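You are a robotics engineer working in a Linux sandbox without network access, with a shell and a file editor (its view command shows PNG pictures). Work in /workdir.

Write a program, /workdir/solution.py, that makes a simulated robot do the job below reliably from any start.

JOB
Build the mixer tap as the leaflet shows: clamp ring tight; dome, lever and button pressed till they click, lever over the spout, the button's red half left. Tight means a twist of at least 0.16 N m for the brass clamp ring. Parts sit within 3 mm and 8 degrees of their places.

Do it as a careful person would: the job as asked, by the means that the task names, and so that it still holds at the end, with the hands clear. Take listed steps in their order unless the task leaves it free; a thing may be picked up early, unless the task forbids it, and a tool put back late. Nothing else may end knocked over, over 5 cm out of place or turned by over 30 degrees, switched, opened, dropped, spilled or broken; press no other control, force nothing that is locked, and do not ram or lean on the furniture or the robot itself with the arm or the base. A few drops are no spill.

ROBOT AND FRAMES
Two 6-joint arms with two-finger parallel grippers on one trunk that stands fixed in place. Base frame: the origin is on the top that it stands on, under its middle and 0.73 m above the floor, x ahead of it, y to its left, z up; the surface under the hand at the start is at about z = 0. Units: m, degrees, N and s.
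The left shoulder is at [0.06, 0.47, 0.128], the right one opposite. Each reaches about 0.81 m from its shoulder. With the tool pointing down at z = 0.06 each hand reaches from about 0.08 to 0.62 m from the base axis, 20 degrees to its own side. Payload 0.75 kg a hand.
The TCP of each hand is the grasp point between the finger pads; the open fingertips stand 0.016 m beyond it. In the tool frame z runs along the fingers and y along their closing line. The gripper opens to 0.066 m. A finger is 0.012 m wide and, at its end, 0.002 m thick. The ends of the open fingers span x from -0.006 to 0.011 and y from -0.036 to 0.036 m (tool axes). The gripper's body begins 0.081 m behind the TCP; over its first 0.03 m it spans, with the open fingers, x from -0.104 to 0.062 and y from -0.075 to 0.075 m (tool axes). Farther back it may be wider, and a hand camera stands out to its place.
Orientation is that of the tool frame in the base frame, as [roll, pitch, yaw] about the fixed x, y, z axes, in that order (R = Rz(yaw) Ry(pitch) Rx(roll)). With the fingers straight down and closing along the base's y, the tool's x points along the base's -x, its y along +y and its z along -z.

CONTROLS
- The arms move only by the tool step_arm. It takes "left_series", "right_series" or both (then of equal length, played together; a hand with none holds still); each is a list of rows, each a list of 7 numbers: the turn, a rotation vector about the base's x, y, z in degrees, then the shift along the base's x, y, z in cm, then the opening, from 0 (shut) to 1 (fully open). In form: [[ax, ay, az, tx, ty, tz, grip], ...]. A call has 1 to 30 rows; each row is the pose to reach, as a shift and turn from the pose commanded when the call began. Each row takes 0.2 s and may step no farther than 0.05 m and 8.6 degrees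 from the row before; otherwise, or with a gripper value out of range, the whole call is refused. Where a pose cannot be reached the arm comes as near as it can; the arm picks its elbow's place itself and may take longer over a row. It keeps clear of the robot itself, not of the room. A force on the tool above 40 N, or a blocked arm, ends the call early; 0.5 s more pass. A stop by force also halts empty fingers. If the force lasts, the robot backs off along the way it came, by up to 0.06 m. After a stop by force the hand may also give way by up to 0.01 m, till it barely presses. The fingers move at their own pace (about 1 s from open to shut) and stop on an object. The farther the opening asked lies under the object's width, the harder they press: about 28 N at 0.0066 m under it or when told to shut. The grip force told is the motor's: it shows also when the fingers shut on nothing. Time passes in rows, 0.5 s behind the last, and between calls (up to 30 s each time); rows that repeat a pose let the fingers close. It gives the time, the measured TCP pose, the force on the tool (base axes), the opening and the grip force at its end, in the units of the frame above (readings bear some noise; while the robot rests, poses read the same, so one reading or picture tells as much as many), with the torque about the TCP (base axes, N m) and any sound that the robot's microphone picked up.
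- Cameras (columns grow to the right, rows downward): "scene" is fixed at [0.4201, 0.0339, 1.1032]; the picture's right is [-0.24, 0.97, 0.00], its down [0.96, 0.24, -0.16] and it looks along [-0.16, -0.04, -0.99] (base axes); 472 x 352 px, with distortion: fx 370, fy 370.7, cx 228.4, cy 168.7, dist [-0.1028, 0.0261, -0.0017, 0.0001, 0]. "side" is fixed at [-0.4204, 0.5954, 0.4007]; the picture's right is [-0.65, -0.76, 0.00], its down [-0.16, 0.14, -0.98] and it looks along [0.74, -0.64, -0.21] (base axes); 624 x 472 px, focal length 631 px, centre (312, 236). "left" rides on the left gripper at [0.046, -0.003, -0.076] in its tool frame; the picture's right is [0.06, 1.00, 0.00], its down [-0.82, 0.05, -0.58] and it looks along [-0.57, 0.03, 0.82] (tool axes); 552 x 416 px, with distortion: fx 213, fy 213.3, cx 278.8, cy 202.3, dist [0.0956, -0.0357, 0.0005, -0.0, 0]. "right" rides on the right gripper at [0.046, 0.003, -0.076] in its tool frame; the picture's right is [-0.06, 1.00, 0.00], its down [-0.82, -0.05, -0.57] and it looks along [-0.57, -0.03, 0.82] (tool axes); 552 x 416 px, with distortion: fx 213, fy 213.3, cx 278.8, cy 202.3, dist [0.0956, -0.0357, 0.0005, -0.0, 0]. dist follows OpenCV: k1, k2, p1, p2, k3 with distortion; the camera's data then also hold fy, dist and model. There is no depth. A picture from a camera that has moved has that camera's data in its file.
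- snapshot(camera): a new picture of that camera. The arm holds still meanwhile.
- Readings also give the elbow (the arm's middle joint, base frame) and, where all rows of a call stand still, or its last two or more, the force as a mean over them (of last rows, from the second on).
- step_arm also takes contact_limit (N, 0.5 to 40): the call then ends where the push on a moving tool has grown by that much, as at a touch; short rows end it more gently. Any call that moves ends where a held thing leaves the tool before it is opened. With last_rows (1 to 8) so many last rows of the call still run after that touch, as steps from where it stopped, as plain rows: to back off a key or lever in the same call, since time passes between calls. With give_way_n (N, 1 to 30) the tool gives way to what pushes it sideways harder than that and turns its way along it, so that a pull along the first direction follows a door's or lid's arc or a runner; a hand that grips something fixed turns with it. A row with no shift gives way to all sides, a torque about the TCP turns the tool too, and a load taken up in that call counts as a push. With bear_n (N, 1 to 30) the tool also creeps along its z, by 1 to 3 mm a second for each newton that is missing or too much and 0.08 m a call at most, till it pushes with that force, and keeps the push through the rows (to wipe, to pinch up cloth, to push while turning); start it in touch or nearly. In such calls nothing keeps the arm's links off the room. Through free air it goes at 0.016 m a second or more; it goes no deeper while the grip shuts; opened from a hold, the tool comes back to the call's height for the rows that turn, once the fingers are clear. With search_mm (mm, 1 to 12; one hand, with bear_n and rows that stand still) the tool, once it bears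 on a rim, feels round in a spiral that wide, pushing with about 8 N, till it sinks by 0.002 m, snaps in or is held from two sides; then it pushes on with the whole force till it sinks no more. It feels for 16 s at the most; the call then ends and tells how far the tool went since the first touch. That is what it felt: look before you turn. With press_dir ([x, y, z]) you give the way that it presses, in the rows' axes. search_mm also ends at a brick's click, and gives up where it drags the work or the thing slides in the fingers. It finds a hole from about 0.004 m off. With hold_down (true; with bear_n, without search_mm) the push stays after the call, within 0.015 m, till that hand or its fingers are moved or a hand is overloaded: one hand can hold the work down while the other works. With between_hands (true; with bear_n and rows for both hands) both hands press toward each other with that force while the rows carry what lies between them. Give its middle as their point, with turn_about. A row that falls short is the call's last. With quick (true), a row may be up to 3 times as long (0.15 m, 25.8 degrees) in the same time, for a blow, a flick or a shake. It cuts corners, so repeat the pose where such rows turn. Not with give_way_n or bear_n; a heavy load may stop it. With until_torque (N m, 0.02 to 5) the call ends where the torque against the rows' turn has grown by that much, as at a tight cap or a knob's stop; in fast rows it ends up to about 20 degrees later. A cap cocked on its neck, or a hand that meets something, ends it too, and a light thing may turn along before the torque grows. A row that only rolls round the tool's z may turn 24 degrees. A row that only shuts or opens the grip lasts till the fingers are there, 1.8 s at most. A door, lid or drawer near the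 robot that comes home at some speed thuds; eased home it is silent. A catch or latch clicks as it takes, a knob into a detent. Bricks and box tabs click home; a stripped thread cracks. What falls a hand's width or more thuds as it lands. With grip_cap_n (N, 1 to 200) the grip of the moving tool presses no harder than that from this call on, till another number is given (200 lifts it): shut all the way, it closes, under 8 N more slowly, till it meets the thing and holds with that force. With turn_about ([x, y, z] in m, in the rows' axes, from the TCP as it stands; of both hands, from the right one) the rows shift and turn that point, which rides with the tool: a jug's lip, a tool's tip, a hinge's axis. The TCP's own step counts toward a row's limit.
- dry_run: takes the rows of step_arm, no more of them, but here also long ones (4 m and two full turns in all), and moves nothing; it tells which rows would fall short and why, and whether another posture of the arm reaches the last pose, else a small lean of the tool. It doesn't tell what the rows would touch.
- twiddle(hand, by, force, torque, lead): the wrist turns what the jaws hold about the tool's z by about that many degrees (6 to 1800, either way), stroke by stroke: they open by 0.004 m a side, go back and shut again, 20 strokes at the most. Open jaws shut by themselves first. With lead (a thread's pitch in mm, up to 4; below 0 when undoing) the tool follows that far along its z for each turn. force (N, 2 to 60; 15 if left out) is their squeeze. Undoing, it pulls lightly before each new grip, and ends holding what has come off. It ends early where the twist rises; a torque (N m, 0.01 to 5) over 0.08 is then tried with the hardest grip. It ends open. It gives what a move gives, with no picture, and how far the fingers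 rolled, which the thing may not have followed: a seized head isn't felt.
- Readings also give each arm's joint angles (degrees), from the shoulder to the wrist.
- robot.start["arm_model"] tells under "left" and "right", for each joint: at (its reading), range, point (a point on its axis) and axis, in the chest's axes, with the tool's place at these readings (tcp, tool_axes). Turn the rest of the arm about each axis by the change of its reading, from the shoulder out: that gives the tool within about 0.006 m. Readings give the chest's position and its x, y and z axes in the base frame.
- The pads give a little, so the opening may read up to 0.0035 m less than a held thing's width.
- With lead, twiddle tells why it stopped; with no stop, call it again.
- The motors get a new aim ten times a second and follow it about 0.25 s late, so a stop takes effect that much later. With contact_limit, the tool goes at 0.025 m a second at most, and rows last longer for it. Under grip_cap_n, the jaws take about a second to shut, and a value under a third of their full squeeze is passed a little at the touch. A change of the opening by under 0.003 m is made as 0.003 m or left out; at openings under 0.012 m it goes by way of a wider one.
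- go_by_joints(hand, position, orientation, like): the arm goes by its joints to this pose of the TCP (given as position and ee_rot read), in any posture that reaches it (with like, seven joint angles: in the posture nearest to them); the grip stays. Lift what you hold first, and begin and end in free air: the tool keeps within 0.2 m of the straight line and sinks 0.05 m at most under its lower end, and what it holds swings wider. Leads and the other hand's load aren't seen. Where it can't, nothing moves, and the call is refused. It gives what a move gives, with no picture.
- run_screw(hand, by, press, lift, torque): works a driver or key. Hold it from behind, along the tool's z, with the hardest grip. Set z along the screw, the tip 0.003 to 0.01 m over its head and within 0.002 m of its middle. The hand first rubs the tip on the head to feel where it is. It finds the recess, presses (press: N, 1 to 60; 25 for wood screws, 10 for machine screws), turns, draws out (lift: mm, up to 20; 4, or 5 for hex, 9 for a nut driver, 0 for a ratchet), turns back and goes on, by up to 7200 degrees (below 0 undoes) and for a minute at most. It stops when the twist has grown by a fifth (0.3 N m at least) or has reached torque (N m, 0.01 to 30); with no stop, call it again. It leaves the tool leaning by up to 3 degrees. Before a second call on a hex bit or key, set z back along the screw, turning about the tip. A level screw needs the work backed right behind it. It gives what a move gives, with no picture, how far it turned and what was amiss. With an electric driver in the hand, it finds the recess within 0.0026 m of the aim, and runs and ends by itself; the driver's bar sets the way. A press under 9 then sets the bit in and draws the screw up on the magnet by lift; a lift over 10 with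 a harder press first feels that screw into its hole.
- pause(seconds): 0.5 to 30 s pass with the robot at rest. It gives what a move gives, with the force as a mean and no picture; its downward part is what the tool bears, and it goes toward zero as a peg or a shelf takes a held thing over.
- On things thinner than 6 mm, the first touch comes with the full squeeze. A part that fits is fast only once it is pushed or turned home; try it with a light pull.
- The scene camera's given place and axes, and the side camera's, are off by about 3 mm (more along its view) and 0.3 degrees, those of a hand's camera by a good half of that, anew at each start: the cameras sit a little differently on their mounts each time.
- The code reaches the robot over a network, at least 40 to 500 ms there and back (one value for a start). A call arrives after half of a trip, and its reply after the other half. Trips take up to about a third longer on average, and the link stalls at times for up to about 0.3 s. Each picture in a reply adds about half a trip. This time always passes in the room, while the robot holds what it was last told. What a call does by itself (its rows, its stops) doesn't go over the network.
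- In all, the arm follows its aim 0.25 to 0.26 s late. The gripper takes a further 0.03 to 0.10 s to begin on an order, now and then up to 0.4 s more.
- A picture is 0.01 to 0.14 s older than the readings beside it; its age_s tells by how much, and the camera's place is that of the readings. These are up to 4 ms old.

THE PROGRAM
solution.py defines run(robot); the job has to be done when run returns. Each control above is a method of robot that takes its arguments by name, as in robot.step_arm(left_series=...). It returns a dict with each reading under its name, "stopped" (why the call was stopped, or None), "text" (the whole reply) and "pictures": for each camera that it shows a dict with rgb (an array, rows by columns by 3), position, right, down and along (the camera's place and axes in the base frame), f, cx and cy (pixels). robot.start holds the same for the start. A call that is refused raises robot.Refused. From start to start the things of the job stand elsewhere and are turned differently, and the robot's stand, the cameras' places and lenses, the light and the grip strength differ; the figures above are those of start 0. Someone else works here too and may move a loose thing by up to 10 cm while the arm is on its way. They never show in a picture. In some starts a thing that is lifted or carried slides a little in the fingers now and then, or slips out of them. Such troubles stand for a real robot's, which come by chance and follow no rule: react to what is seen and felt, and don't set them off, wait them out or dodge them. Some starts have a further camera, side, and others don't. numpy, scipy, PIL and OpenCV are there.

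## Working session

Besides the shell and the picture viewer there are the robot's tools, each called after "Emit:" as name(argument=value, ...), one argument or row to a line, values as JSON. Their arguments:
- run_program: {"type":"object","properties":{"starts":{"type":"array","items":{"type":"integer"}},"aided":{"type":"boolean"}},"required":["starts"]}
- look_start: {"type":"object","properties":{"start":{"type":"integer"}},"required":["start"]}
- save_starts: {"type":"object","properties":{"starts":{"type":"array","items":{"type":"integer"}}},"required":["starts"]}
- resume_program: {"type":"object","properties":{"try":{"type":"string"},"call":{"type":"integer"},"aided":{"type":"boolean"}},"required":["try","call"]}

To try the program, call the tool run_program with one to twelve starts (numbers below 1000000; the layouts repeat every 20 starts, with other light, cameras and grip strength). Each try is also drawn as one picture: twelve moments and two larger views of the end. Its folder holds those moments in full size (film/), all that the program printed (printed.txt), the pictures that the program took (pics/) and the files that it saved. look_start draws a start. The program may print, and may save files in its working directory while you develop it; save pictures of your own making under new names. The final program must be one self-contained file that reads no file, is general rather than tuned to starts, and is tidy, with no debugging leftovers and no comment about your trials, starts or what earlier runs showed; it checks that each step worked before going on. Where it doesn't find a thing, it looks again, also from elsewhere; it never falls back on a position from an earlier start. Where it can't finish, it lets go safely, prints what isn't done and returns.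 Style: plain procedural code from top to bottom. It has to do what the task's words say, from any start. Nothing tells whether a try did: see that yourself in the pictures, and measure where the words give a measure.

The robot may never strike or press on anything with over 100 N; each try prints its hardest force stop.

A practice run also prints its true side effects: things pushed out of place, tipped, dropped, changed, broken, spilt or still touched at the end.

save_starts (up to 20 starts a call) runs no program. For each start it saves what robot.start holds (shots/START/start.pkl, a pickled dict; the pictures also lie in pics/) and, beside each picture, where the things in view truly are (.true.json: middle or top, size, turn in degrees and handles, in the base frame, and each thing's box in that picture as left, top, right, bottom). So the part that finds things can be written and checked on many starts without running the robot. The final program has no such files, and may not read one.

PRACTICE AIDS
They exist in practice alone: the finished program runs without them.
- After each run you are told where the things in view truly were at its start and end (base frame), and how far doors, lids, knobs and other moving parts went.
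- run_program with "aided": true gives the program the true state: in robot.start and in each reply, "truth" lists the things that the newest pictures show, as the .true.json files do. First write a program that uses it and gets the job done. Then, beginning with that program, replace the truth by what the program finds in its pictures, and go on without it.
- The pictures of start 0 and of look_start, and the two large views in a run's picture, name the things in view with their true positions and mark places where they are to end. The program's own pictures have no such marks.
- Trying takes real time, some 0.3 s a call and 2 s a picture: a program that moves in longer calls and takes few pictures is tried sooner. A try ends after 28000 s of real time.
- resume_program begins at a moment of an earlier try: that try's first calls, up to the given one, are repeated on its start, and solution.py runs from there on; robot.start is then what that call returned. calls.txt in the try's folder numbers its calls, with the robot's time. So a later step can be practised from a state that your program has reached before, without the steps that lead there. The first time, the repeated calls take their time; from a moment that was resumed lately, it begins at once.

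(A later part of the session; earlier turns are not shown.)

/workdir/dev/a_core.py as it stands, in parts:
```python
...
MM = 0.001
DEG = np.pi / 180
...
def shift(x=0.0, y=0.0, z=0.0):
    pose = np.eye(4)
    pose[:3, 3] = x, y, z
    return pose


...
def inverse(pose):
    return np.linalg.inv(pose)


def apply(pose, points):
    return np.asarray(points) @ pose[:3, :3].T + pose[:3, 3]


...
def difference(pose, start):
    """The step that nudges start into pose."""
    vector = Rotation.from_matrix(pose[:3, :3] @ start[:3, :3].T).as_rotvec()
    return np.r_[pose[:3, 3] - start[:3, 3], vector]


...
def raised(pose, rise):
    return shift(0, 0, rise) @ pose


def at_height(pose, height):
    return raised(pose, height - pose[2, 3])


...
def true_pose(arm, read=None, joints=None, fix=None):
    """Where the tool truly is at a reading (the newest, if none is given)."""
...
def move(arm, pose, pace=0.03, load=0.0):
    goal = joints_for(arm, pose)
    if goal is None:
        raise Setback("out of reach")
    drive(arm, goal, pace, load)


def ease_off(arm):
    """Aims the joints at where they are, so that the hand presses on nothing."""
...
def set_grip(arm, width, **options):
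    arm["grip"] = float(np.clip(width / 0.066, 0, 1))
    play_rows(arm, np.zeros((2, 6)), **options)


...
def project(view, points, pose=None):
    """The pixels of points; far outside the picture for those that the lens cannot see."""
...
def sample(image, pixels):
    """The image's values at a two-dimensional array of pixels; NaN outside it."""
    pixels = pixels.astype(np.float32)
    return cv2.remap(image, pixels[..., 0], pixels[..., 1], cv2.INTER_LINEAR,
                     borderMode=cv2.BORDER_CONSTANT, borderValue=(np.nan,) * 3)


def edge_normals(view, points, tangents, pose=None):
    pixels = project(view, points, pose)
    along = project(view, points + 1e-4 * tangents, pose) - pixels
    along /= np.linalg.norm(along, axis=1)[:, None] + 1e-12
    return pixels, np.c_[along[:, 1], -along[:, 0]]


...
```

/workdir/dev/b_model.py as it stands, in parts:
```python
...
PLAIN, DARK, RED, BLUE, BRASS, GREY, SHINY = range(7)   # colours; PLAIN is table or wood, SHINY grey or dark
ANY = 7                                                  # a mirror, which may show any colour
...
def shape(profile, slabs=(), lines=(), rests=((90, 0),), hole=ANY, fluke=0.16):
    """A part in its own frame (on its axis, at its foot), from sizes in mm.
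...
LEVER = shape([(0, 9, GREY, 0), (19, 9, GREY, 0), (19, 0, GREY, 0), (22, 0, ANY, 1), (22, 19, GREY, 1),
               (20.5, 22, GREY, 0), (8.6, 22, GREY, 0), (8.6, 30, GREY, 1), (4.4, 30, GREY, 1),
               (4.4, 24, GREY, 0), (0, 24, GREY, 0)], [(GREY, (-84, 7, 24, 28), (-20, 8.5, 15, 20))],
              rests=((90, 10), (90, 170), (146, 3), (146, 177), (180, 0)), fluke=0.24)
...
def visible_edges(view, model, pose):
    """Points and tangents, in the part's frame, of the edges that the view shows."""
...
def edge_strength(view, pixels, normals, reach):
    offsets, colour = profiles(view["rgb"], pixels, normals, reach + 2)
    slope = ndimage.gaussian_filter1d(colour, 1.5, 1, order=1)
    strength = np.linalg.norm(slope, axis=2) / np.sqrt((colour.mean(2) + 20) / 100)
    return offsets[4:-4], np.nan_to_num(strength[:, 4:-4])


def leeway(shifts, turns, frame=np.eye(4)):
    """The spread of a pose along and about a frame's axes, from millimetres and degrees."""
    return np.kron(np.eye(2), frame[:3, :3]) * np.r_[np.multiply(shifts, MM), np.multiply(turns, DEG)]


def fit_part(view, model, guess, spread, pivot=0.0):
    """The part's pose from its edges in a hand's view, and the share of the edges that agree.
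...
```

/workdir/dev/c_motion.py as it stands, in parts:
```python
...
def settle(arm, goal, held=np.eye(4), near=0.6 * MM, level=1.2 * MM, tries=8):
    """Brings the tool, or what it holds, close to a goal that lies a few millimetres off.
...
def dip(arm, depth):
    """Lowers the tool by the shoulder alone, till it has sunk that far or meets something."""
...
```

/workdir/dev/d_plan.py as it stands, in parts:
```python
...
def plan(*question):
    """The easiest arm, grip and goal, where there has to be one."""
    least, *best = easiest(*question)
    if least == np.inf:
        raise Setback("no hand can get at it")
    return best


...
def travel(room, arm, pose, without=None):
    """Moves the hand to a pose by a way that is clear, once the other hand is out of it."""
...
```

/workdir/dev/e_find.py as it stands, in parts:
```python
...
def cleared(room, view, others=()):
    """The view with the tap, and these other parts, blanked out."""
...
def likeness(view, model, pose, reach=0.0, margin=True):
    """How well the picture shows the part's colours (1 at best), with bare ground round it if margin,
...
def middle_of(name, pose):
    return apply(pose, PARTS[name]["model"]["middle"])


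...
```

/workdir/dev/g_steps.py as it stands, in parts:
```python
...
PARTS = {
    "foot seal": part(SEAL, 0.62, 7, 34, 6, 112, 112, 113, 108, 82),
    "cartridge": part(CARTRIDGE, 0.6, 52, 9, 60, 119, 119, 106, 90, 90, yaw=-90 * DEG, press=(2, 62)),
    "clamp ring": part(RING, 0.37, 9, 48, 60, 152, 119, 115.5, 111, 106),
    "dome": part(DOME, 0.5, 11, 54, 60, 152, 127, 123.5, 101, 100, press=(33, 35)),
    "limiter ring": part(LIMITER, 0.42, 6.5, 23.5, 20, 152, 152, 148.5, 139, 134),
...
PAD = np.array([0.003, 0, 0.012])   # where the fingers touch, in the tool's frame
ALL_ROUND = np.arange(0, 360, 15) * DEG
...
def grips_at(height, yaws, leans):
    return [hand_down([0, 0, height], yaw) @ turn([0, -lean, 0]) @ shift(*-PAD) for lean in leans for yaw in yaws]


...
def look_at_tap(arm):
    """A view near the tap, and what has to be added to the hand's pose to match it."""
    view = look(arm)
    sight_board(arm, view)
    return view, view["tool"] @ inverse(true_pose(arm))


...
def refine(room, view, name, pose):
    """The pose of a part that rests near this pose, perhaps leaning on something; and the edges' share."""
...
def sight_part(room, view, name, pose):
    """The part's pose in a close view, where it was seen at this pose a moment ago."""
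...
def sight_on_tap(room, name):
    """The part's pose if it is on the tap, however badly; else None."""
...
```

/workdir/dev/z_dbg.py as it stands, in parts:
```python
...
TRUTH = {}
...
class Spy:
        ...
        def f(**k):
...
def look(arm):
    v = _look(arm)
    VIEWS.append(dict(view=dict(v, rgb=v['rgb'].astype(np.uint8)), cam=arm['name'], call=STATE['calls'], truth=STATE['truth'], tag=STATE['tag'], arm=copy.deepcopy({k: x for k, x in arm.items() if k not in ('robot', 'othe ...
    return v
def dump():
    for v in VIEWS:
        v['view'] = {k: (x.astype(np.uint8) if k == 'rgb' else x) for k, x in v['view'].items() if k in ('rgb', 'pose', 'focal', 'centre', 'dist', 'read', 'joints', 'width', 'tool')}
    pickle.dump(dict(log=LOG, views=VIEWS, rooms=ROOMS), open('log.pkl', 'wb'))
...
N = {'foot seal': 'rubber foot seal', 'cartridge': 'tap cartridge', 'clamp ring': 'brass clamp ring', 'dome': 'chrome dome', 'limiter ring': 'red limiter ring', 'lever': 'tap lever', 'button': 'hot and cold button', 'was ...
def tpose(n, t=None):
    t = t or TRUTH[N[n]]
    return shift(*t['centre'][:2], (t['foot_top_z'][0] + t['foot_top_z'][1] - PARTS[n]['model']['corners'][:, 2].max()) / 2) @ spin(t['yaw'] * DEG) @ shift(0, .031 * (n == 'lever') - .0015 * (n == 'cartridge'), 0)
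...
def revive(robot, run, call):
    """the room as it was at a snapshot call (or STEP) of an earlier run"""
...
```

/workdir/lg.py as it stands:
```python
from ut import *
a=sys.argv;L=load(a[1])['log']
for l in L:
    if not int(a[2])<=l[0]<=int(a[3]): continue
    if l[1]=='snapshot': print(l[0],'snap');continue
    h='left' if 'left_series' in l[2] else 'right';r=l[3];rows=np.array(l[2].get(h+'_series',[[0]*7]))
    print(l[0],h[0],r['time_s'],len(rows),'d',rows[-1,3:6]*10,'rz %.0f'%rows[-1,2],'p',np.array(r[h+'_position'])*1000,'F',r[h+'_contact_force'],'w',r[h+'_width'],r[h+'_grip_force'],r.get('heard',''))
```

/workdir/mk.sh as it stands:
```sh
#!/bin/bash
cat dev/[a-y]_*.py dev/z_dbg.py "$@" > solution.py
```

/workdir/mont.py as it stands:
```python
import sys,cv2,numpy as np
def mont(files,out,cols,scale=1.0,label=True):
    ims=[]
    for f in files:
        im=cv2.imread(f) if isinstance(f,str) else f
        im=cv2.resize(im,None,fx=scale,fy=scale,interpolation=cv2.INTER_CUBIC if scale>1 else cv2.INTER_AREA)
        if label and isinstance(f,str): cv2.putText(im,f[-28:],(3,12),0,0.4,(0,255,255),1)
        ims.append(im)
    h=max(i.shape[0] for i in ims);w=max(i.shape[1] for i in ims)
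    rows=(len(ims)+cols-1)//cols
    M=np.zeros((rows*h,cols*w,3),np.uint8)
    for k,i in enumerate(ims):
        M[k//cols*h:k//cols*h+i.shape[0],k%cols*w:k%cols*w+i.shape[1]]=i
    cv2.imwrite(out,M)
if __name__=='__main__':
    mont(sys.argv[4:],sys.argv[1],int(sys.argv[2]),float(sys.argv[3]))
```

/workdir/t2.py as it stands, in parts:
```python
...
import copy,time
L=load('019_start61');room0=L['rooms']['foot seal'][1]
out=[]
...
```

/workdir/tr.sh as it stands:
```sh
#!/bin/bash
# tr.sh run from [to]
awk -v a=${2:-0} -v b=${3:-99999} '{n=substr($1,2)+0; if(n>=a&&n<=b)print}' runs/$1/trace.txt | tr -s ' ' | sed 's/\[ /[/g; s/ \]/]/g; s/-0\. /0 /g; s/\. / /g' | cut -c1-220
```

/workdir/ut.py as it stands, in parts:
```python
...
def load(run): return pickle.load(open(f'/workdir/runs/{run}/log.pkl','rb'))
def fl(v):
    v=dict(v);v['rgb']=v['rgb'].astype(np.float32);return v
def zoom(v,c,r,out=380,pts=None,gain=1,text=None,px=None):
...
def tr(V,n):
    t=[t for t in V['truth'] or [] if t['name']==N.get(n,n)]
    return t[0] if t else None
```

```bash
cd /workdir && python3 - <<'E'
from ut import *
for r in ['024_start81','024_start84','024_start71','024_start87','024_start88','019_start61']:
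    L=load(r);last=None;o=[]
    for V in L['views']:
        a,b,c=tr(V,'lever'),tr(V,'button'),tr(V,'cartridge')
        if a and a['centre'][2]>.14:
            s=(a['yaw'],a['tilt'],round(a['centre'][2]*1000),c and c['yaw'])+((b['yaw'],b['tilt'],round(b['centre'][2]*1000)) if b and .16<b['centre'][2]<.172 else ())
            if s!=last:o.append('%d:%s'%(V['call'],s))
            last=s
    print(r,' '.join(o[:22]).replace('.0',''))
E
```

```text
024_start81 477:(-88, 1, 189, -91) 480:(-89, 1, 163, -91) 493:(-88, 2, 152, -90) 500:(-87, 1, 152, -90) 526:(-88, 0, 150, -90) 580:(-88, 0, 150, -90, -91, 2, 168) 586:(-89, 0, 150, -91, -91, 0, 168) 607:(-89, 0, 150, -91, -89, 0, 168) 661:(-88, 0, 150, -90, -89, 0, 168) 681:(-88, 0, 150, -91, -91, 0, 168) 701:(-88, 0, 150, -90, -90, 0, 168) 726:(-87, 0, 150, -90, -88, 0, 168) 754:(-87, 0, 150, -89, -89, 0, 168) 777:(-87, 0, 150, -89, -88, 0, 168) 803:(-87, 0, 150, -89, -86, 0, 168) 825:(-86, 0, 150, -88, -83, 0, 168) 842:(-87, 0, 150, -89) 854:(-87, 1, 150, -89, -88, 1, 170) 858:(-87, 0, 150, -89) 872:(-87, 0, 150, -89, -89, 1, 168) 877:(-86, 0, 150, -88, -98, 0, 168) 893:(-86, 0, 150, -88)
024_start84 649:(-92, 3, 187, -91) 655:(-92, 3, 169, -91) 670:(-92, 3, 156, -91) 679:(-86, 1, 151, -91) 709:(-86, 0, 150, -91) 717:(-86, 0, 150, None) 1038:(-86, 0, 150, None, -91, 2, 170)
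024_start71 340:(-91, 1, 187, -86) 343:(-90, 1, 165, -86) 358:(-91, 2, 155, -86) 365:(-81, 0, 151, -86) 376:(-80, 2, 179, -86) 378:(-94, 7, 195, -86) 381:(-93, 8, 171, -86) 386:(-93, 9, 161, -86) 392:(-87, 1, 151, -88) 410:(-87, 0, 150, -88) 441:(-87, 0, 150, -88, -91, 3, 171) 444:(-87, 0, 150, -88) 457:(-87, 0, 150, -88, -90, 3, 171) 461:(-87, 0, 150, -88) 468:(-87, 0, 150, -88, -90, 3, 170) 471:(-88, 0, 150, -89) 491:(-88, 0, 150, -89, -90, 4, 168) 496:(-88, 0, 150, -89, -90, 0, 168) 517:(-88, 0, 150, -89, -90, 0, 166)
024_start87 397:(-88, 0, 189, -90) 399:(-89, 1, 166, -90) 409:(-87, 1, 158, -90) 412:(-90, 2, 164, -90) 427:(-88, 2, 156, -90) 434:(-89, 1, 151, -90) 455:(-90, 0, 150, -90) 483:(-90, 0, 150, -90, -89, 0, 171) 487:(-90, 0, 150, -90) 498:(-90, 0, 150, -90, -89, 1, 170) 504:(-90, 0, 150, -90, -87, 0, 168) 520:(-90, 0, 150, -90, -87, 0, 166) 570:(-90, 0, 150, -91, -87, 0, 166)
024_start88 416:(-91, 0, 184, -88) 420:(-91, 2, 167, -88) 427:(-91, 3, 154, -88) 441:(-92, 0, 151, -88) 470:(-91, 0, 150, -88) 526:(-91, 0, 150, -88, -90, 3, 168) 531:(-91, 0, 150, -88, -89, 0, 168) 556:(-91, 0, 150, -88, -89, 0, 166)
019_start61 390:(-91, 2, 187, -94) 392:(-90, 2, 166, -94) 404:(-90, 1, 157, -94) 412:(-90, 1, 151, -94) 432:(-90, 0, 150, -94) 470:(-90, 0, 150, -94, -92, 1, 171) 476:(-90, 0, 150, -94) 493:(-91, 0, 150, -95) 502:(-90, 0, 150, -94) 557:(-90, 0, 150, -94, -91, 2, 171) 572:(-90, 0, 150, -94, -92, 0, 168) 589:(-90, 0, 150, -94, -92, 0, 166)
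```

```bash
cd /workdir && cat > x1.py <<'E'
def main(robot):
    room = revive(robot, '024_start81', 607)
    name = 'button'; spec = PARTS[name]
    room['places'][name] = pose = sight_on_tap(room, name)
    for cx in (3.0, 8.5):
        width, height = spec["press"]
        upright = shift(*apply(pose, [0, 0, height]))
        grips = [g @ shift(*PAD) @ shift(-cx * MM, 0, -0.0163) for g in grips_at(0.0, ALL_ROUND, [18 * DEG])]
        arm, grip, _ = plan(room, name, width, grips, (raised(upright, 0.02), 0), [(raised(upright, 0.02), 0)])
        touch = upright @ grip
        arm["grip"] = width / 0.066
        travel(room, arm, at_height(touch, max(touch[2, 3], spec["over"] + 0.01) + 0.02))
        set_grip(arm, width, grip_cap_n=200)
        move(arm, raised(touch, 0.012), 0.01)
        touch = inverse(look_at_tap(arm)[1]) @ touch
        settle(arm, raised(touch, 0.003), level=2 * MM)
        dip(arm, 0.008)
        for load in (8, 14, 20, 26, 32):
            move(arm, at_height(touch, true_pose(arm)[2, 3] - 0.003), 0.002, load)
            look(arm); t = TRUTH[N[name]]
            print(cx, load, arm['push'], arm['clicks'], t['centre'], t['tilt'], t['foot_top_z'], (true_pose(arm) - touch)[:3, 3] / MM)
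        ease_off(arm)
        move(arm, raised(touch, 0.022), 0.012)
E
./mk.sh x1.py
```

```text
(no output)
```

Emit:
resume_program(
  try="024_start81",
  call=607,
  aided=true,
)

```text
start 81: the program crashed; ended at 824 s after 16 calls; force stops 1, the hardest at 40 N; side effects: mt button is still touched; picture: runs/025_start81/film.png
truly, at the start (base frame, m): rubber foot seal middle [0.534, 0.051, 0.004], turned 113.0 degrees; tap cartridge middle [0.348, 0.382, 0.031], turned 97.0 degrees; red limiter ring middle [0.075, 0.178, 0.005], turned 116.0 degrees; pop-up waste rod middle [0.465, -0.15, 0.049], turned -90.0 degrees; brass clamp ring middle [0.298, 0.276, 0.01], turned -21.0 degrees; chrome dome middle [0.318, -0.115, 0.018], turned 9.0 degrees; tap lever middle [0.466, -0.287, 0.015], turned 71.0 degrees; hot and cold button middle [0.473, -0.095, 0.007], turned -167.0 degrees; mixer tap leaflet middle [0.68, 0.062, 0.133], turned -92.0 degrees
truly, at the end (base frame, m): rubber foot seal middle [0.385, 0.05, 0.086], turned 110.0 degrees; tap cartridge middle [0.387, 0.049, 0.121], turned -91.0 degrees; red limiter ring middle [0.385, 0.049, 0.138], turned 133.0 degrees; pop-up waste rod middle [0.465, -0.15, 0.049], turned -90.0 degrees; brass clamp ring middle [0.385, 0.05, 0.116], turned -21.0 degrees; chrome dome middle [0.385, 0.05, 0.118], turned 9.0 degrees; tap lever middle [0.354, 0.049, 0.15], turned -89.0 degrees; hot and cold button middle [0.385, 0.05, 0.168], turned -90.0 degrees; mixer tap leaflet middle [0.68, 0.062, 0.133], turned -92.0 degrees
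3.0 8 13.8 2 [0.385, 0.05, 0.167] 8 [0.159, 0.176] [-0.5  0.1  0.2]
3.0 14 19.4 2 [0.384, 0.05, 0.168] 9 [0.159, 0.176] [-0.9  0.5  0.1]
Traceback (most recent call last):
  File "solution.py", line 1854, in run
    try: main(Spy(robot))
         ~~~~^^^^^^^^^^^^
  File "solution.py", line 1898, in main
    move(arm, at_height(touch, true_pose(arm)[2, 3] - 0.003), 0.002, load)
    ~~~~^^^^^^^^^^^^^^^^^^^^^^^^^^^^^^^^^^^^^^^^^^^^^^^^^^^^^^^^^^^^^^^^^^
  File "solution.py", line 277, in move
    drive(arm, goal, pace, load)
    ~~~~~^^^^^^^^^^^^^^^^^^^^^^^
  File "solution.py", line 261, in drive
    if not play_rows(arm, [difference(pose, poses[begin]) for pose in poses[begin + 1:begin + 31]], **options):
           ~~~~~~~~~^^^^^^^^^^^^^^^^^^^^^^^^^^^^^^^^^^^^^^^^^^^^^^^^^^^^^^^^^^^^^^^^^^^^^^^^^^^^^^^^^^^^^^^^^^
  File "solution.py", line 221, in play_rows
    raise Setback(stop)
<run_path>.Setback: stopped in row 6 (left hand): the force on the tool passed its limit at 40 N (the readings are from after the stop); the commanded pose is now the measured one
```

```bash
cd /workdir && sed -i 's/for cx in (3.0, 8.5)/for cx in (13, 11, 8.5)/; s/for load in (8, 14, 20, 26, 32)/for load in (6, 10, 14)/' x1.py && ./mk.sh x1.py
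```

```text
(no output)
```

Emit:
resume_program(
  try="024_start81",
  call=607,
  aided=true,
)

```text
start 81: the program ran to its end; ended at 867 s after 65 calls; force stops 0; side effects: none; picture: runs/026_start81/film.png
truly, at the start (base frame, m): rubber foot seal middle [0.534, 0.051, 0.004], turned 113.0 degrees; tap cartridge middle [0.348, 0.382, 0.031], turned 97.0 degrees; red limiter ring middle [0.075, 0.178, 0.005], turned 116.0 degrees; pop-up waste rod middle [0.465, -0.15, 0.049], turned -90.0 degrees; brass clamp ring middle [0.298, 0.276, 0.01], turned -21.0 degrees; chrome dome middle [0.318, -0.115, 0.018], turned 9.0 degrees; tap lever middle [0.466, -0.287, 0.015], turned 71.0 degrees; hot and cold button middle [0.473, -0.095, 0.007], turned -167.0 degrees; mixer tap leaflet middle [0.68, 0.062, 0.133], turned -92.0 degrees
truly, at the end (base frame, m): pop-up waste rod middle [0.465, -0.15, 0.049], turned -90.0 degrees; chrome dome middle [0.385, 0.05, 0.118], turned 9.0 degrees; tap lever middle [0.353, 0.05, 0.15], turned -88.0 degrees; hot and cold button middle [0.385, 0.051, 0.168], turned -90.0 degrees; mixer tap leaflet middle [0.68, 0.062, 0.133], turned -92.0 degrees
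13 6 10.6 2 [0.384, 0.051, 0.167] 0 [0.16, 0.175] [ 1.4 -1.6 -1.9]
13 10 10.5 2 [0.384, 0.051, 0.167] 0 [0.16, 0.175] [ 1.3 -1.3 -1.8]
13 14 17.3 2 [0.384, 0.051, 0.167] 1 [0.16, 0.175] [ 1.4 -1.1 -1.9]
11 6 12.7 2 [0.384, 0.051, 0.167] 0 [0.16, 0.174] [ 0.1 -1.2 -1. ]
11 10 14.9 2 [0.384, 0.051, 0.167] 1 [0.16, 0.174] [-0.1 -1.1 -0.9]
11 14 18.6 2 [0.384, 0.051, 0.167] 2 [0.16, 0.175] [-0.1 -0.7 -0.9]
8.5 6 12.8 2 [0.385, 0.05, 0.167] 0 [0.16, 0.174] [ 0.4 -1.5 -0.4]
8.5 10 16.5 2 [0.384, 0.051, 0.167] 1 [0.16, 0.175] [-0.2 -0.9 -0.5]
8.5 14 17.4 2 [0.384, 0.051, 0.167] 5 [0.159, 0.175] [-0.8  0.  -0.8]
```

```bash
cd /workdir && ./tr.sh 024_start84 354 470 | cut -c1-150 | head -60; python3 lg.py 024_start84 358 368 | cut -c1-200
```

```text
[354] on tap 0.796 0.487 [-0.4 1.4 2 -0.3 -0.3 -0.] ERR [-0.4 0.4 2.] yaw 0 | true [0 1 134.] tilt 1
[354] STEP lever
[354] plan right 0.401 lean 0.0 yaws 15.0 15.0
[357] inspect lever 0.0 0.785 0.681 tilt 0.0531 ERR [2 1.2 0.] yaw -1 | true [35 -425.5 0.] tilt 0
[357] plan right 1.72 lean 18.0 yaws 30.2 29.8
[359] sight 0.898 0.519 ERR [3.6 0.6 0.1] yaw -2 | true [35 -425.5 0.] tilt 0
[363] sight 0.863 0.511 ERR [3.3 -0.4 0.] yaw -3 | true [35 -425.5 0.] tilt 0
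[367] sight 0.672 0.417 ERR [8.2 1.1 -0.] yaw -1 | true [35 -425.5 0.] tilt 0
[367] SETBACK lever the fingers did not get round it
[369] plan right 0.0602 lean 0.0 yaws 75.0 75.0
[371] inspect lever 0.0 0.835 0.585 tilt 0.0905 ERR [2.2 2 0.] yaw -1 | true [35 -425.5 0.] tilt 0
[371] inspect lever 90.0 0.598 0.338 tilt 90.0 ERR [-0.9 -3.1 6.9] yaw -13 | true [35 -425.5 0.] tilt 0
[371] inspect lever 90.0 0.571 0.398 tilt 90.0 ERR [3.3 0.4 6.9] yaw 7 | true [35 -425.5 0.] tilt 0
[371] inspect lever 146.0 0.654 0.32 tilt 146.0 ERR [4.5 -1.4 2.3] yaw -10 | true [35 -425.5 0.] tilt 0
[371] inspect lever 146.0 0.756 0.439 tilt 146.0 ERR [0 4.7 2.3] yaw -1 | true [35 -425.5 0.] tilt 0
[371] inspect lever 180.0 0.651 0.376 tilt 180.0 ERR [4.3 -1.1 0.] yaw -8 | true [35 -425.5 0.] tilt 0
[371] plan right 1.71 lean 18.0 yaws 29.7 29.8
[373] sight 0.912 0.564 ERR [3.6 0.8 0.1] yaw -2 | true [35 -425.5 0.] tilt 0
[375] sight 0.867 0.473 ERR [3.2 -0.3 0.] yaw -3 | true [35 -425.5 0.] tilt 0
[378] sight 0.68 0.396 ERR [8.3 1.9 0.] yaw -1 | true [35 -425.5 0.] tilt 0
[378] SETBACK lever the fingers did not get round it
[381] plan right 0.0877 lean 0.0 yaws -45.0 -45.0
[383] inspect lever 0.0 0.909 0.643 tilt 0.0582 ERR [1.8 1.3 -0.] yaw -1 | true [35 -425.5 0.] tilt 0
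[383] inspect lever 90.0 0.576 0.361 tilt 90.0 ERR [-0.3 -1.8 6.9] yaw 3 | true [35 -425.5 0.] tilt 0
[383] inspect lever 90.0 0.624 0.398 tilt 90.0 ERR [-1.5 6.8 6.9] yaw 11 | true [35 -425.5 0.] tilt 0
[383] inspect lever 146.0 0.855 0.449 tilt 146.0 ERR [-1.7 -2.2 2.3] yaw -2 | true [35 -425.5 0.] tilt 0
[383] inspect lever 146.0 0.696 0.285 tilt 146.0 ERR [-1.6 4.3 2.3] yaw 8 | true [35 -425.5 0.] tilt 0
[383] inspect lever 180.0 0.688 0.47 tilt 180.0 ERR [-1.7 0.3 0.] yaw 2 | true [35 -425.5 0.] tilt 0
[383] plan right 1.72 lean 18.0 yaws 30.1 29.8
[385] sight 0.895 0.519 ERR [3.3 0.6 0.] yaw -2 | true [35 -425.5 0.] tilt 0
[388] sight 0.864 0.454 ERR [3.5 -0.2 0.] yaw -3 | true [35 -425.5 0.] tilt 0
[391] sight 0.677 0.384 ERR [8.4 1.6 -0.] yaw -1 | true [35 -425.5 0.] tilt 0
[391] SETBACK lever the fingers did not get round it
[393] plan right 0.254 lean 0.0 yaws 135.0 135.0
[395] inspect lever 0.0 0.852 0.651 tilt 0.1055 ERR [1.5 2.5 0.1] yaw -1 | true [35 -425.5 0.] tilt 0
[395] inspect lever 90.0 0.577 0.342 tilt 90.0 ERR [1.4 -3.6 6.9] yaw 14 | true [35 -425.5 0.] tilt 0
[395] inspect lever 90.0 0.584 0.289 tilt 90.0 ERR [-1.3 5.1 6.9] yaw 17 | true [35 -425.5 0.] tilt 0
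[395] inspect lever 146.0 0.673 0.335 tilt 146.0 ERR [-0.8 -1 2.3] yaw -9 | true [35 -425.5 0.] tilt 0
[395] inspect lever 146.0 0.725 0.392 tilt 146.0 ERR [-1.5 4.2 2.2] yaw 0 | true [35 -425.5 0.] tilt 0
[395] inspect lever 180.0 0.64 0.413 tilt 180.0 ERR [0.8 1.1 0.] yaw -5 | true [35 -425.5 0.] tilt 0
[395] plan right 1.71 lean 18.0 yaws 29.8 29.8
[397] sight 0.917 0.53 ERR [3.4 0.7 0.1] yaw -2 | true [35 -425.5 0.] tilt 0
[399] sight 0.865 0.476 ERR [3.5 0.1 0.1] yaw -2 | true [35 -425.5 0.] tilt 0
[403] sight 0.692 0.399 ERR [8.5 1.6 0.1] yaw -1 | true [35 -425.5 0.] tilt 0
[403] SETBACK lever the fingers did not get round it
[406] plan right 0.0007 lean 0.0 yaws 15.0 15.0
[408] inspect lever 0.0 0.756 0.707 tilt 0.0704 ERR [2.1 1.5 0.] yaw 1 | true [35 -425.5 0.] tilt 0
[408] inspect lever 90.0 0.524 0.317 tilt 90.0 ERR [5 2 6.9] yaw -90 | true [35 -425.5 0.] tilt 0
[408] inspect lever 146.0 0.547 0.381 tilt 146.0 ERR [-4.7 -7 2.2] yaw -14 | true [35 -425.5 0.] tilt 0
[408] inspect lever 146.0 0.634 0.482 tilt 146.0 ERR [-2.7 3 2.2] yaw 2 | true [35 -425.5 0.] tilt 0
[408] inspect lever 180.0 0.697 0.532 tilt 180.0 ERR [-1.9 2.1 0.] yaw -1 | true [35 -425.5 0.] tilt 0
[410] lead 0.83 [318 -376.5 0.]
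[410] plan right 0.46 lean 0.0 yaws 75.0 75.0
[412] inspect lever 0.0 0.822 0.531 tilt 0.1166 ERR [2.7 2.4 0.] yaw -1 | true [35 -425.5 0.] tilt 0
[412] inspect lever 90.0 0.568 0.358 tilt 90.0 ERR [-0.6 -2.8 6.9] yaw -13 | true [35 -425.5 0.] tilt 0
[412] inspect lever 90.0 0.554 0.307 tilt 90.0 ERR [-0.8 4 6.9] yaw -3 | true [35 -425.5 0.] tilt 0
[412] inspect lever 146.0 0.631 0.345 tilt 146.0 ERR [5.2 -1.6 2.3] yaw -10 | true [35 -425.5 0.] tilt 0
[412] inspect lever 146.0 0.743 0.411 tilt 146.0 ERR [0.1 5 2.2] yaw -1 | true [35 -425.5 0.] tilt 0
[412] inspect lever 180.0 0.635 0.301 tilt 180.0 ERR [1.1 0.2 0.] yaw -7 | true [35 -425.5 0.] tilt 0
[412] lead 0.735 [-193.5 518.5 0.]
358 r 514.4 4 d [ 15.4   4.2 -49.8] rz 15 p [ 317.8 -374.    77. ] F [2.3, 1.9, 0.7] w 0.0656 0.1 
359 snap
360 r 516.0 3 d [  0.5  -0.5 -28.9] rz -2 p [ 318.6 -375.    51.2] F [0.1, 0.1, 1.6] w 0.0656 0.1 
361 r 516.9 1 d [ 2.8 -0.7  0.7] rz 0 p [ 319.8 -375.5   51.4] F [-1.3, 0.2, 1.3] w 0.0656 0.0 
362 r 517.8 1 d [0.6 1.1 0.3] rz -0 p [ 321.4 -374.8   52. ] F [0.4, 0.1, 2.1] w 0.0656 0.1 
363 snap
364 r 519.1 2 d [ -1.5  -1.3 -22.5] rz -1 p [ 320.3 -373.8   31.5] F [-0.1, -0.2, 2.0] w 0.0656 0.0 
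365 r 520.0 1 d [-1.6 -2.5 -0.8] rz -0 p [ 319.8 -376.3   29.2] F [-0.6, 0.5, 0.6] w 0.0656 0.0 
366 r 521.1 2 d [  1.4   1.1 -10.4] rz 0 p [ 319.1 -375.9   18.5] F [-2.2, -0.5, 7.1] w 0.0656 1.0 
367 snap
368 r 522.8 3 d [1.6 1.8 3.3] rz -0 p [ 319.1 -375.8   18.5] F [-1.4, 0.3, 1.9] w 0.0656 0.0 
```

```bash
cd /workdir && cat > t3.py <<'E'
from ut import *
L=load('024_start84');room=L['rooms']['lever'][1];ims=[]
pose=None
for c in (357,359,363,367):
    V=[v for v in L['views'] if v['call']==c][0];v=fl(V['view'])
    if pose is None: pose=shift(.002,0,0)@tpose('lever',tr(V,'lever'))
    sc,pl=likeness(cleared(room,v),LEVER,pose,.012)
    q,s=refine(room,v,'lever',pose);print(c,(pl[sc.argmax()]-pose[:3,3])*1000,sc.max(),sc[len(sc)//2],'direct',(q-pose)[:3,3]*1000,s)
    pose=sight_part(room,v,'lever',pose);print(pose[:3,3]*1000,V['arm']['fix'][:8]/DEG)
    ims.append(zoom(v,middle_of('lever',pose),.05,420,gain=1.1,pts=[apply(P,visible_edges(v,LEVER,P)[0]) for P in (pose,q)],text=c))
mont(ims[1:],'v/m.png',3,1)
E
python3 t3.py
```

```text
357 [-2.9  1.9  0. ] 0.7814423895683196 0.6315124734616187 direct [-3.4  1.3  0. ] 0.7016129032258065
[ 318.4 -374.1    0. ] [-0.2 -0.8  0.3  0.5  0.3 -0.8  0.1  0.1]
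359 [3.3 0.7 0. ] 0.8881079468060049 0.8103805538126742 direct [ 1.3 -0.8  0.1] 0.5191256830601093
[ 320.  -374.9    0.1] [-0.2 -0.8  0.3  0.5  0.3 -0.8  0.1  0.1]
363 [ 2.7 -0.5  0. ] 0.8635421697998791 0.810397690639919 direct [-0.4 -1.1  0. ] 0.47752808988764045
[ 319.7 -375.9    0. ] [-0.2 -0.8  0.3  0.5  0.3 -0.8  0.1  0.1]
367 [6.1 1.3 0. ] 0.6722377739831779 0.5582298780486792 direct [ 0.4 -0.2  0.1] 0.47282608695652173
[ 324.6 -374.4   -0. ] [-0.2 -0.8  0.3  0.5  0.3 -0.8  0.1  0.1]
```

View /workdir/v/m.png

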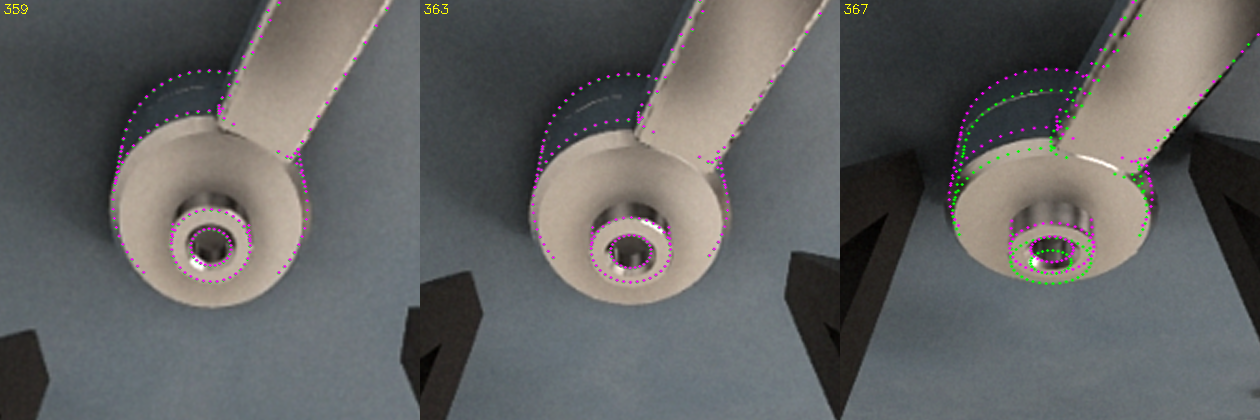

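```bash
cd /workdir && cat > t5.py <<'E'
"""collect close views per part"""
from ut import *
D={n:[] for n in PARTS}
for d in sorted(glob.glob('runs/024_*')+glob.glob('runs/019_start[67][12]')+glob.glob('runs/016_*')):
    L=load(d[5:]);cnt={}
    for V in L['views']:
        n=V['tag']
        if 'arm' not in V or n not in PARTS: continue
        t=tr(V,n)
        if not t or t['tilt']>0: continue
        W=V['arm']['tap']@inverse(shift(round((V['arm']['tap'][0,3]-.035)/.05)*.05+.035,round(V['arm']['tap'][1,3]/.05)*.05))
        P=W@tpose(n,t);v=V['view'];m=middle_of(n,P);u=project(v,m)
        if np.linalg.norm(v['pose'][:3,3]-m)>.17 or not(80<u[0]<470 and 60<u[1]<350): continue
        k=(n,P[2,3]>.05);cnt[k]=cnt.get(k,0)+1
        if cnt[k]<=4: D[n].append((d[5:],V['call'],v,P))
pickle.dump(D,open('close.pkl','wb'));print({n:len(x) for n,x in D.items()})
E
python3 t5.py; cat > t6.py <<'E'
from ut import *
D=pickle.load(open('close.pkl','rb'))
def hough(n,R,Z,model=None):
    m=model or PARTS[n]['model'];rs=np.arange(0,R,.25);zs=np.arange(-3,Z,.25);A=np.zeros((len(zs),len(rs)));sh=[]
    ang=np.arange(0,360,6)*DEG
    for run,c,v,P in D[n]:
        v=fl(v);P,s=fit_part(v,m,P,leeway((1.5,1.5,.7),(.3,.3,2)));sh.append(s)
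        g=np.log(cv2.GaussianBlur(v['rgb'],(0,0),.6)+15);gx,gy=cv2.Sobel(g,-1,1,0),cv2.Sobel(g,-1,0,1)
        for i,z in enumerate(zs):
            pts=apply(P,np.stack([rs[:,None]*np.cos(ang),rs[:,None]*np.sin(ang),z+0*rs[:,None]*ang],-1)*MM)
            u=project(v,pts);t=np.roll(u,1,1)-np.roll(u,-1,1);t/=np.linalg.norm(t,axis=2)[...,None]+1e-9
            e=np.linalg.norm(sample(gx,u)*t[...,1:]-sample(gy,u)*t[...,:1],axis=2)
            A[i]+=np.sqrt(np.minimum(np.nan_to_num(e),2.5)).mean(1)
    A=(A-A.min())/np.ptp(A);im=cv2.resize(np.uint8(A[::-1]**1.5*255),None,fx=3,fy=3,interpolation=cv2.INTER_CUBIC);im=cv2.cvtColor(im,cv2.COLOR_GRAY2BGR)
    pk=(A==ndimage.maximum_filter(A,7))&(A>.45)
    print(n,'share %.2f'%np.mean(sh),[(float(rs[j]),float(zs[i]),round(float(A[i,j]),2)) for i,j in zip(*np.nonzero(pk))])
    for p in np.unique(np.c_[np.hypot(*m['corners'][:,:2].T),m['corners'][:,2]].round(4),axis=0): cv2.circle(im,(int(p[0]/MM*12+1),int((Z-p[1]/MM)*12-2)),2,(0,0,255),-1)
    out=np.zeros((500,390,3),np.uint8);im=im[:500,:390];out[:im.shape[0],:im.shape[1]]=im;return out
if __name__=='__main__': mont([hough('lever',27,36),hough('dome',31,39),hough('clamp ring',29,25),hough('button',13,19)],'v/m.png',4,1)
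E
python3 t6.py
```

```text
{'foot seal': 45, 'cartridge': 53, 'clamp ring': 46, 'dome': 58, 'limiter ring': 43, 'lever': 47, 'button': 47, 'waste rod': 11}
lever share 0.54 [(0.25, -3.0, 0.55), (15.0, -3.0, 0.51), (18.5, -3.0, 0.52), (15.75, -1.0, 0.5), (18.75, -1.0, 0.51), (22.25, 0.75, 0.58), (13.25, 2.5, 0.51), (22.5, 2.75, 0.58), (19.5, 5.0, 0.52), (19.25, 6.25, 0.52), (5.0, 6.5, 0.64), (4.5, 8.0, 0.64), (22.5, 8.5, 0.58), (0.25, 10.75, 0.65), (0.25, 14.0, 0.63), (6.25, 18.5, 0.82), (0.25, 18.75, 0.53), (22.0, 21.0, 0.8), (0.25, 21.75, 0.49), (8.25, 23.0, 0.81), (20.0, 24.25, 0.89), (7.5, 24.75, 0.81), (0.25, 25.5, 0.52), (0.5, 27.5, 0.5), (4.25, 29.0, 1.0), (8.75, 29.75, 0.81), (5.5, 30.25, 0.94), (0.25, 35.5, 0.74)]
dome share 0.69 [(26.75, -1.5, 0.55), (25.0, 1.0, 0.51), (27.5, 1.75, 0.51), (22.5, 4.5, 0.5), (5.5, 8.5, 0.46), (19.25, 8.5, 0.5), (18.25, 9.75, 0.5), (20.25, 10.25, 0.5), (16.5, 11.75, 0.51), (19.25, 12.0, 0.5), (14.25, 13.75, 0.48), (21.75, 14.25, 0.46), (0.25, 14.5, 0.46), (17.25, 16.75, 0.52), (24.25, 17.0, 0.45), (11.25, 17.5, 0.48), (12.5, 21.0, 0.49), (0.25, 21.5, 0.47), (18.75, 23.0, 0.52), (10.0, 24.0, 0.51), (27.25, 27.25, 0.68), (16.75, 28.25, 0.53), (12.5, 31.25, 0.62), (14.75, 35.0, 1.0), (20.75, 35.0, 0.85)]
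clamp ring share 0.78 [(23.75, -1.5, 0.59), (21.0, 1.75, 0.48), (18.0, 6.5, 0.46), (17.0, 7.75, 0.46), (24.0, 19.5, 0.93), (12.75, 20.0, 1.0)]
button share 0.72 [(3.75, -3.0, 0.64), (1.25, 0.0, 0.64), (9.0, 0.75, 0.63), (0.25, 1.75, 0.68), (9.25, 5.5, 0.72), (0.25, 7.75, 0.58), (9.0, 12.75, 0.98), (0.25, 14.0, 0.86), (7.75, 14.25, 1.0)]
```

View /workdir/v/m.png

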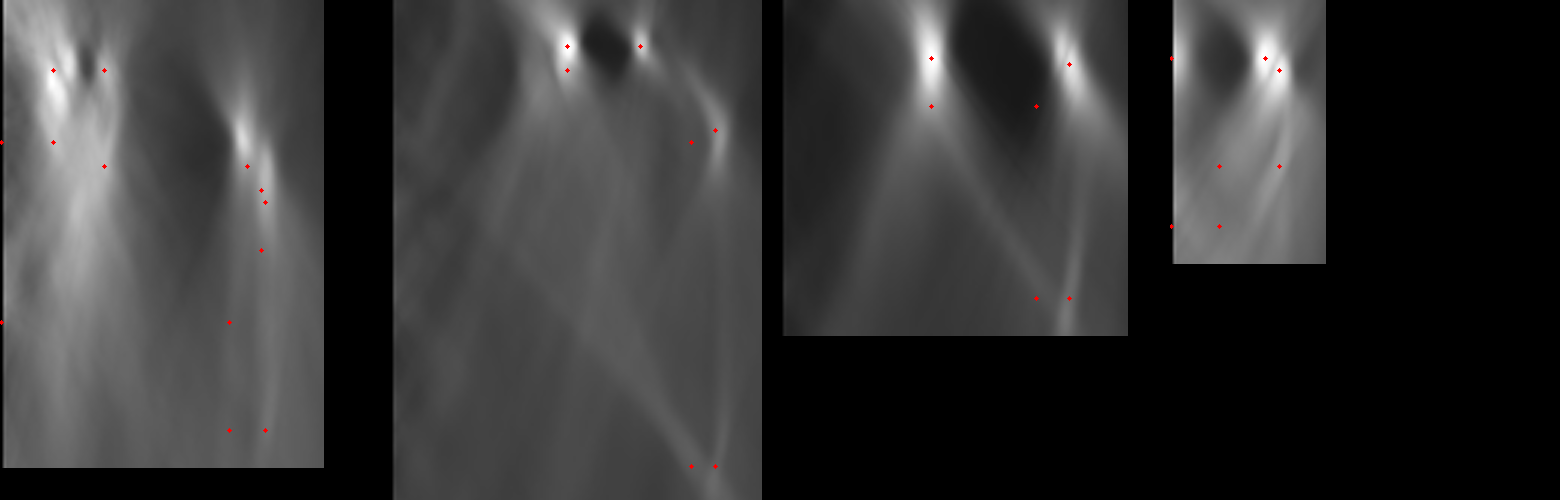

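```bash
cd /workdir && cat > t7.py <<'E'
from t6 import *
def lever(p):
    z1,r2,z2,rb,rc,y0,h0,f0,t0,y1,h1,f1,t1=p
    return shape([(0, 9, GREY, 0), (19, 9, GREY, 0), (19, 0, GREY, 0), (22, 0, ANY, 1), (22, z1, GREY, 1),
               (r2, z2, GREY, 1), (rb, z2, ANY, 1), (rb, 30, GREY, 1), (rc, 30, GREY, 1),(4.3,28.8,DARK,1),
               (4.3, 24, GREY, 0), (0, 24, GREY, 0)], [(GREY, (y0,h0,f0,t0), (y1,h1,f1,t1))])
VS=[(fl(v),P) for _,_,v,P in D['lever']]
def merit(m,poses):
    o=[]
    for (v,_),P in zip(VS,poses):
        pts,tg=visible_edges(v,m,P);px,nm=edge_normals(v,apply(P,pts),tg@P[:3,:3].T);off,st=edge_strength(v,px,nm,2)
        o.append(np.sqrt(np.minimum(st[:,len(off)//2],25)).mean())
    return np.mean(o)
p=np.array([21,20,24,8.6,5.5,-84,7,24,28,-20,8.5,15,20.])
for it in range(4):
    m=lever(p);F=[fit_part(v,m,P,leeway((1.5,1.5,.7),(.3,.3,2))) for v,P in VS];poses=[f[0] for f in F];best=merit(m,poses)
    print(p,np.mean([f[1] for f in F]),best,np.mean([difference(a,P)/np.repeat([MM,DEG],3) for a,(_,P) in zip(poses,VS)],0),np.std([difference(a,P)/np.repeat([MM,DEG],3) for a,(_,P) in zip(poses,VS)],0))
    for k in range(len(p)):
        p0=p.copy()
        for d in ((-2,-1,-.4,.4,1,2,3) if it<2 else (-.5,-.2,.2,.5)) if k>4 else (-.3,.3):
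            q=p0.copy();q[k]+=d;s=merit(lever(q),poses)
            if s>best: best,p=s,q
print(p)
mont([hough('lever',27,36,lever(p)),hough('foot seal',20,12),hough('limiter ring',15,13)],'v/m.png',4,1)
hough('cartridge',20,48)
E
time python3 t7.py
```

```text
[ 21.   20.   24.    8.6   5.5 -84.    7.   24.   28.  -20.    8.5  15.   20. ] 0.6533173684481126 2.9747186 [ 0.6 -0.2  0.5  0.   0.  -0.2] [0.9 0.6 0.7 0.1 0.1 1.1]
[ 21.   20.   24.    8.3   5.5 -84.    7.   26.   28.4 -20.    8.5  17.   22. ] 0.6603709094830585 3.045456 [ 0.6 -0.2  0.5  0.  -0.   0.1] [0.9 0.6 0.7 0.1 0.1 1. ]
[ 21.   20.   24.    8.3   5.5 -84.    7.   26.4  28.4 -17.    8.5  18.   21.6] 0.6699791108695307 3.0590236 [ 0.6 -0.2  0.5  0.  -0.   0. ] [0.9 0.6 0.7 0.1 0.1 1. ]
[ 21.   20.   24.    8.3   5.5 -84.    7.2  26.6  28.4 -17.2   8.3  18.5  21.8] 0.6735360926632892 3.0722842 [ 0.6 -0.2  0.5  0.  -0.   0.1] [0.9 0.6 0.7 0.1 0.1 0.9]
[ 21.   20.   24.    8.3   5.5 -83.8   7.4  26.6  28.4 -16.7   8.1  18.5  21.8]
lever share 0.68 [(15.0, -3.0, 0.48), (18.5, -2.5, 0.49), (1.25, -1.5, 0.52), (15.5, -0.75, 0.48), (22.5, 1.75, 0.54), (16.25, 3.25, 0.46), (19.5, 4.75, 0.49), (22.5, 5.25, 0.54), (11.0, 5.75, 0.52), (5.0, 6.5, 0.6), (22.25, 8.25, 0.55), (1.5, 8.75, 0.56), (19.5, 9.0, 0.48), (0.25, 11.25, 0.64), (0.25, 13.5, 0.6), (2.0, 16.5, 0.57), (0.25, 18.5, 0.49), (6.5, 19.5, 0.78), (0.25, 21.5, 0.47), (22.0, 21.5, 0.77), (8.25, 22.5, 0.78), (20.0, 24.0, 0.92), (4.25, 24.25, 0.82), (7.25, 24.75, 0.76), (0.25, 25.5, 0.49), (0.5, 27.75, 0.48), (4.25, 28.75, 1.0), (8.5, 29.75, 0.75), (5.5, 30.0, 0.95), (0.25, 35.0, 0.69)]
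foot seal share 0.60 [(9.25, 3.0, 0.84), (17.25, 7.0, 1.0), (10.25, 8.0, 0.97)]
limiter ring share 0.71 [(3.25, -3.0, 0.52), (10.75, -3.0, 0.74), (0.25, -2.75, 0.56), (12.0, 1.25, 0.75), (10.0, 2.25, 0.6), (9.25, 3.25, 0.6), (5.75, 4.75, 0.9), (6.75, 8.25, 1.0), (12.25, 9.0, 0.92), (0.5, 11.0, 0.47)]
cartridge share 0.72 [(18.0, 11.5, 0.82), (9.75, 12.25, 0.47), (18.25, 13.5, 0.82), (14.75, 14.0, 0.51), (10.5, 16.75, 0.47), (13.0, 16.75, 0.48), (15.25, 18.5, 0.52), (11.0, 20.5, 0.47), (0.25, 23.5, 0.47), (1.25, 25.5, 0.47), (2.75, 28.0, 0.46), (6.0, 28.5, 0.52), (0.25, 29.25, 0.47), (1.75, 30.5, 0.46), (13.75, 31.25, 0.47), (17.75, 31.5, 1.0), (12.0, 32.25, 0.56), (0.25, 32.75, 0.46), (12.25, 34.5, 0.56), (10.0, 34.75, 0.5), (10.0, 39.0, 0.49), (12.25, 43.75, 0.69), (5.0, 44.75, 0.7)]/workdir/dev/a_core.py:401: RuntimeWarning: invalid value encountered in divide
  return np.c_[a + parts[:, None] * (b - a), np.tile((b - a) / np.linalg.norm(b - a), (count, 1))]

real	0m51.212s
user	1m12.245s
sys	0m1.489s
```

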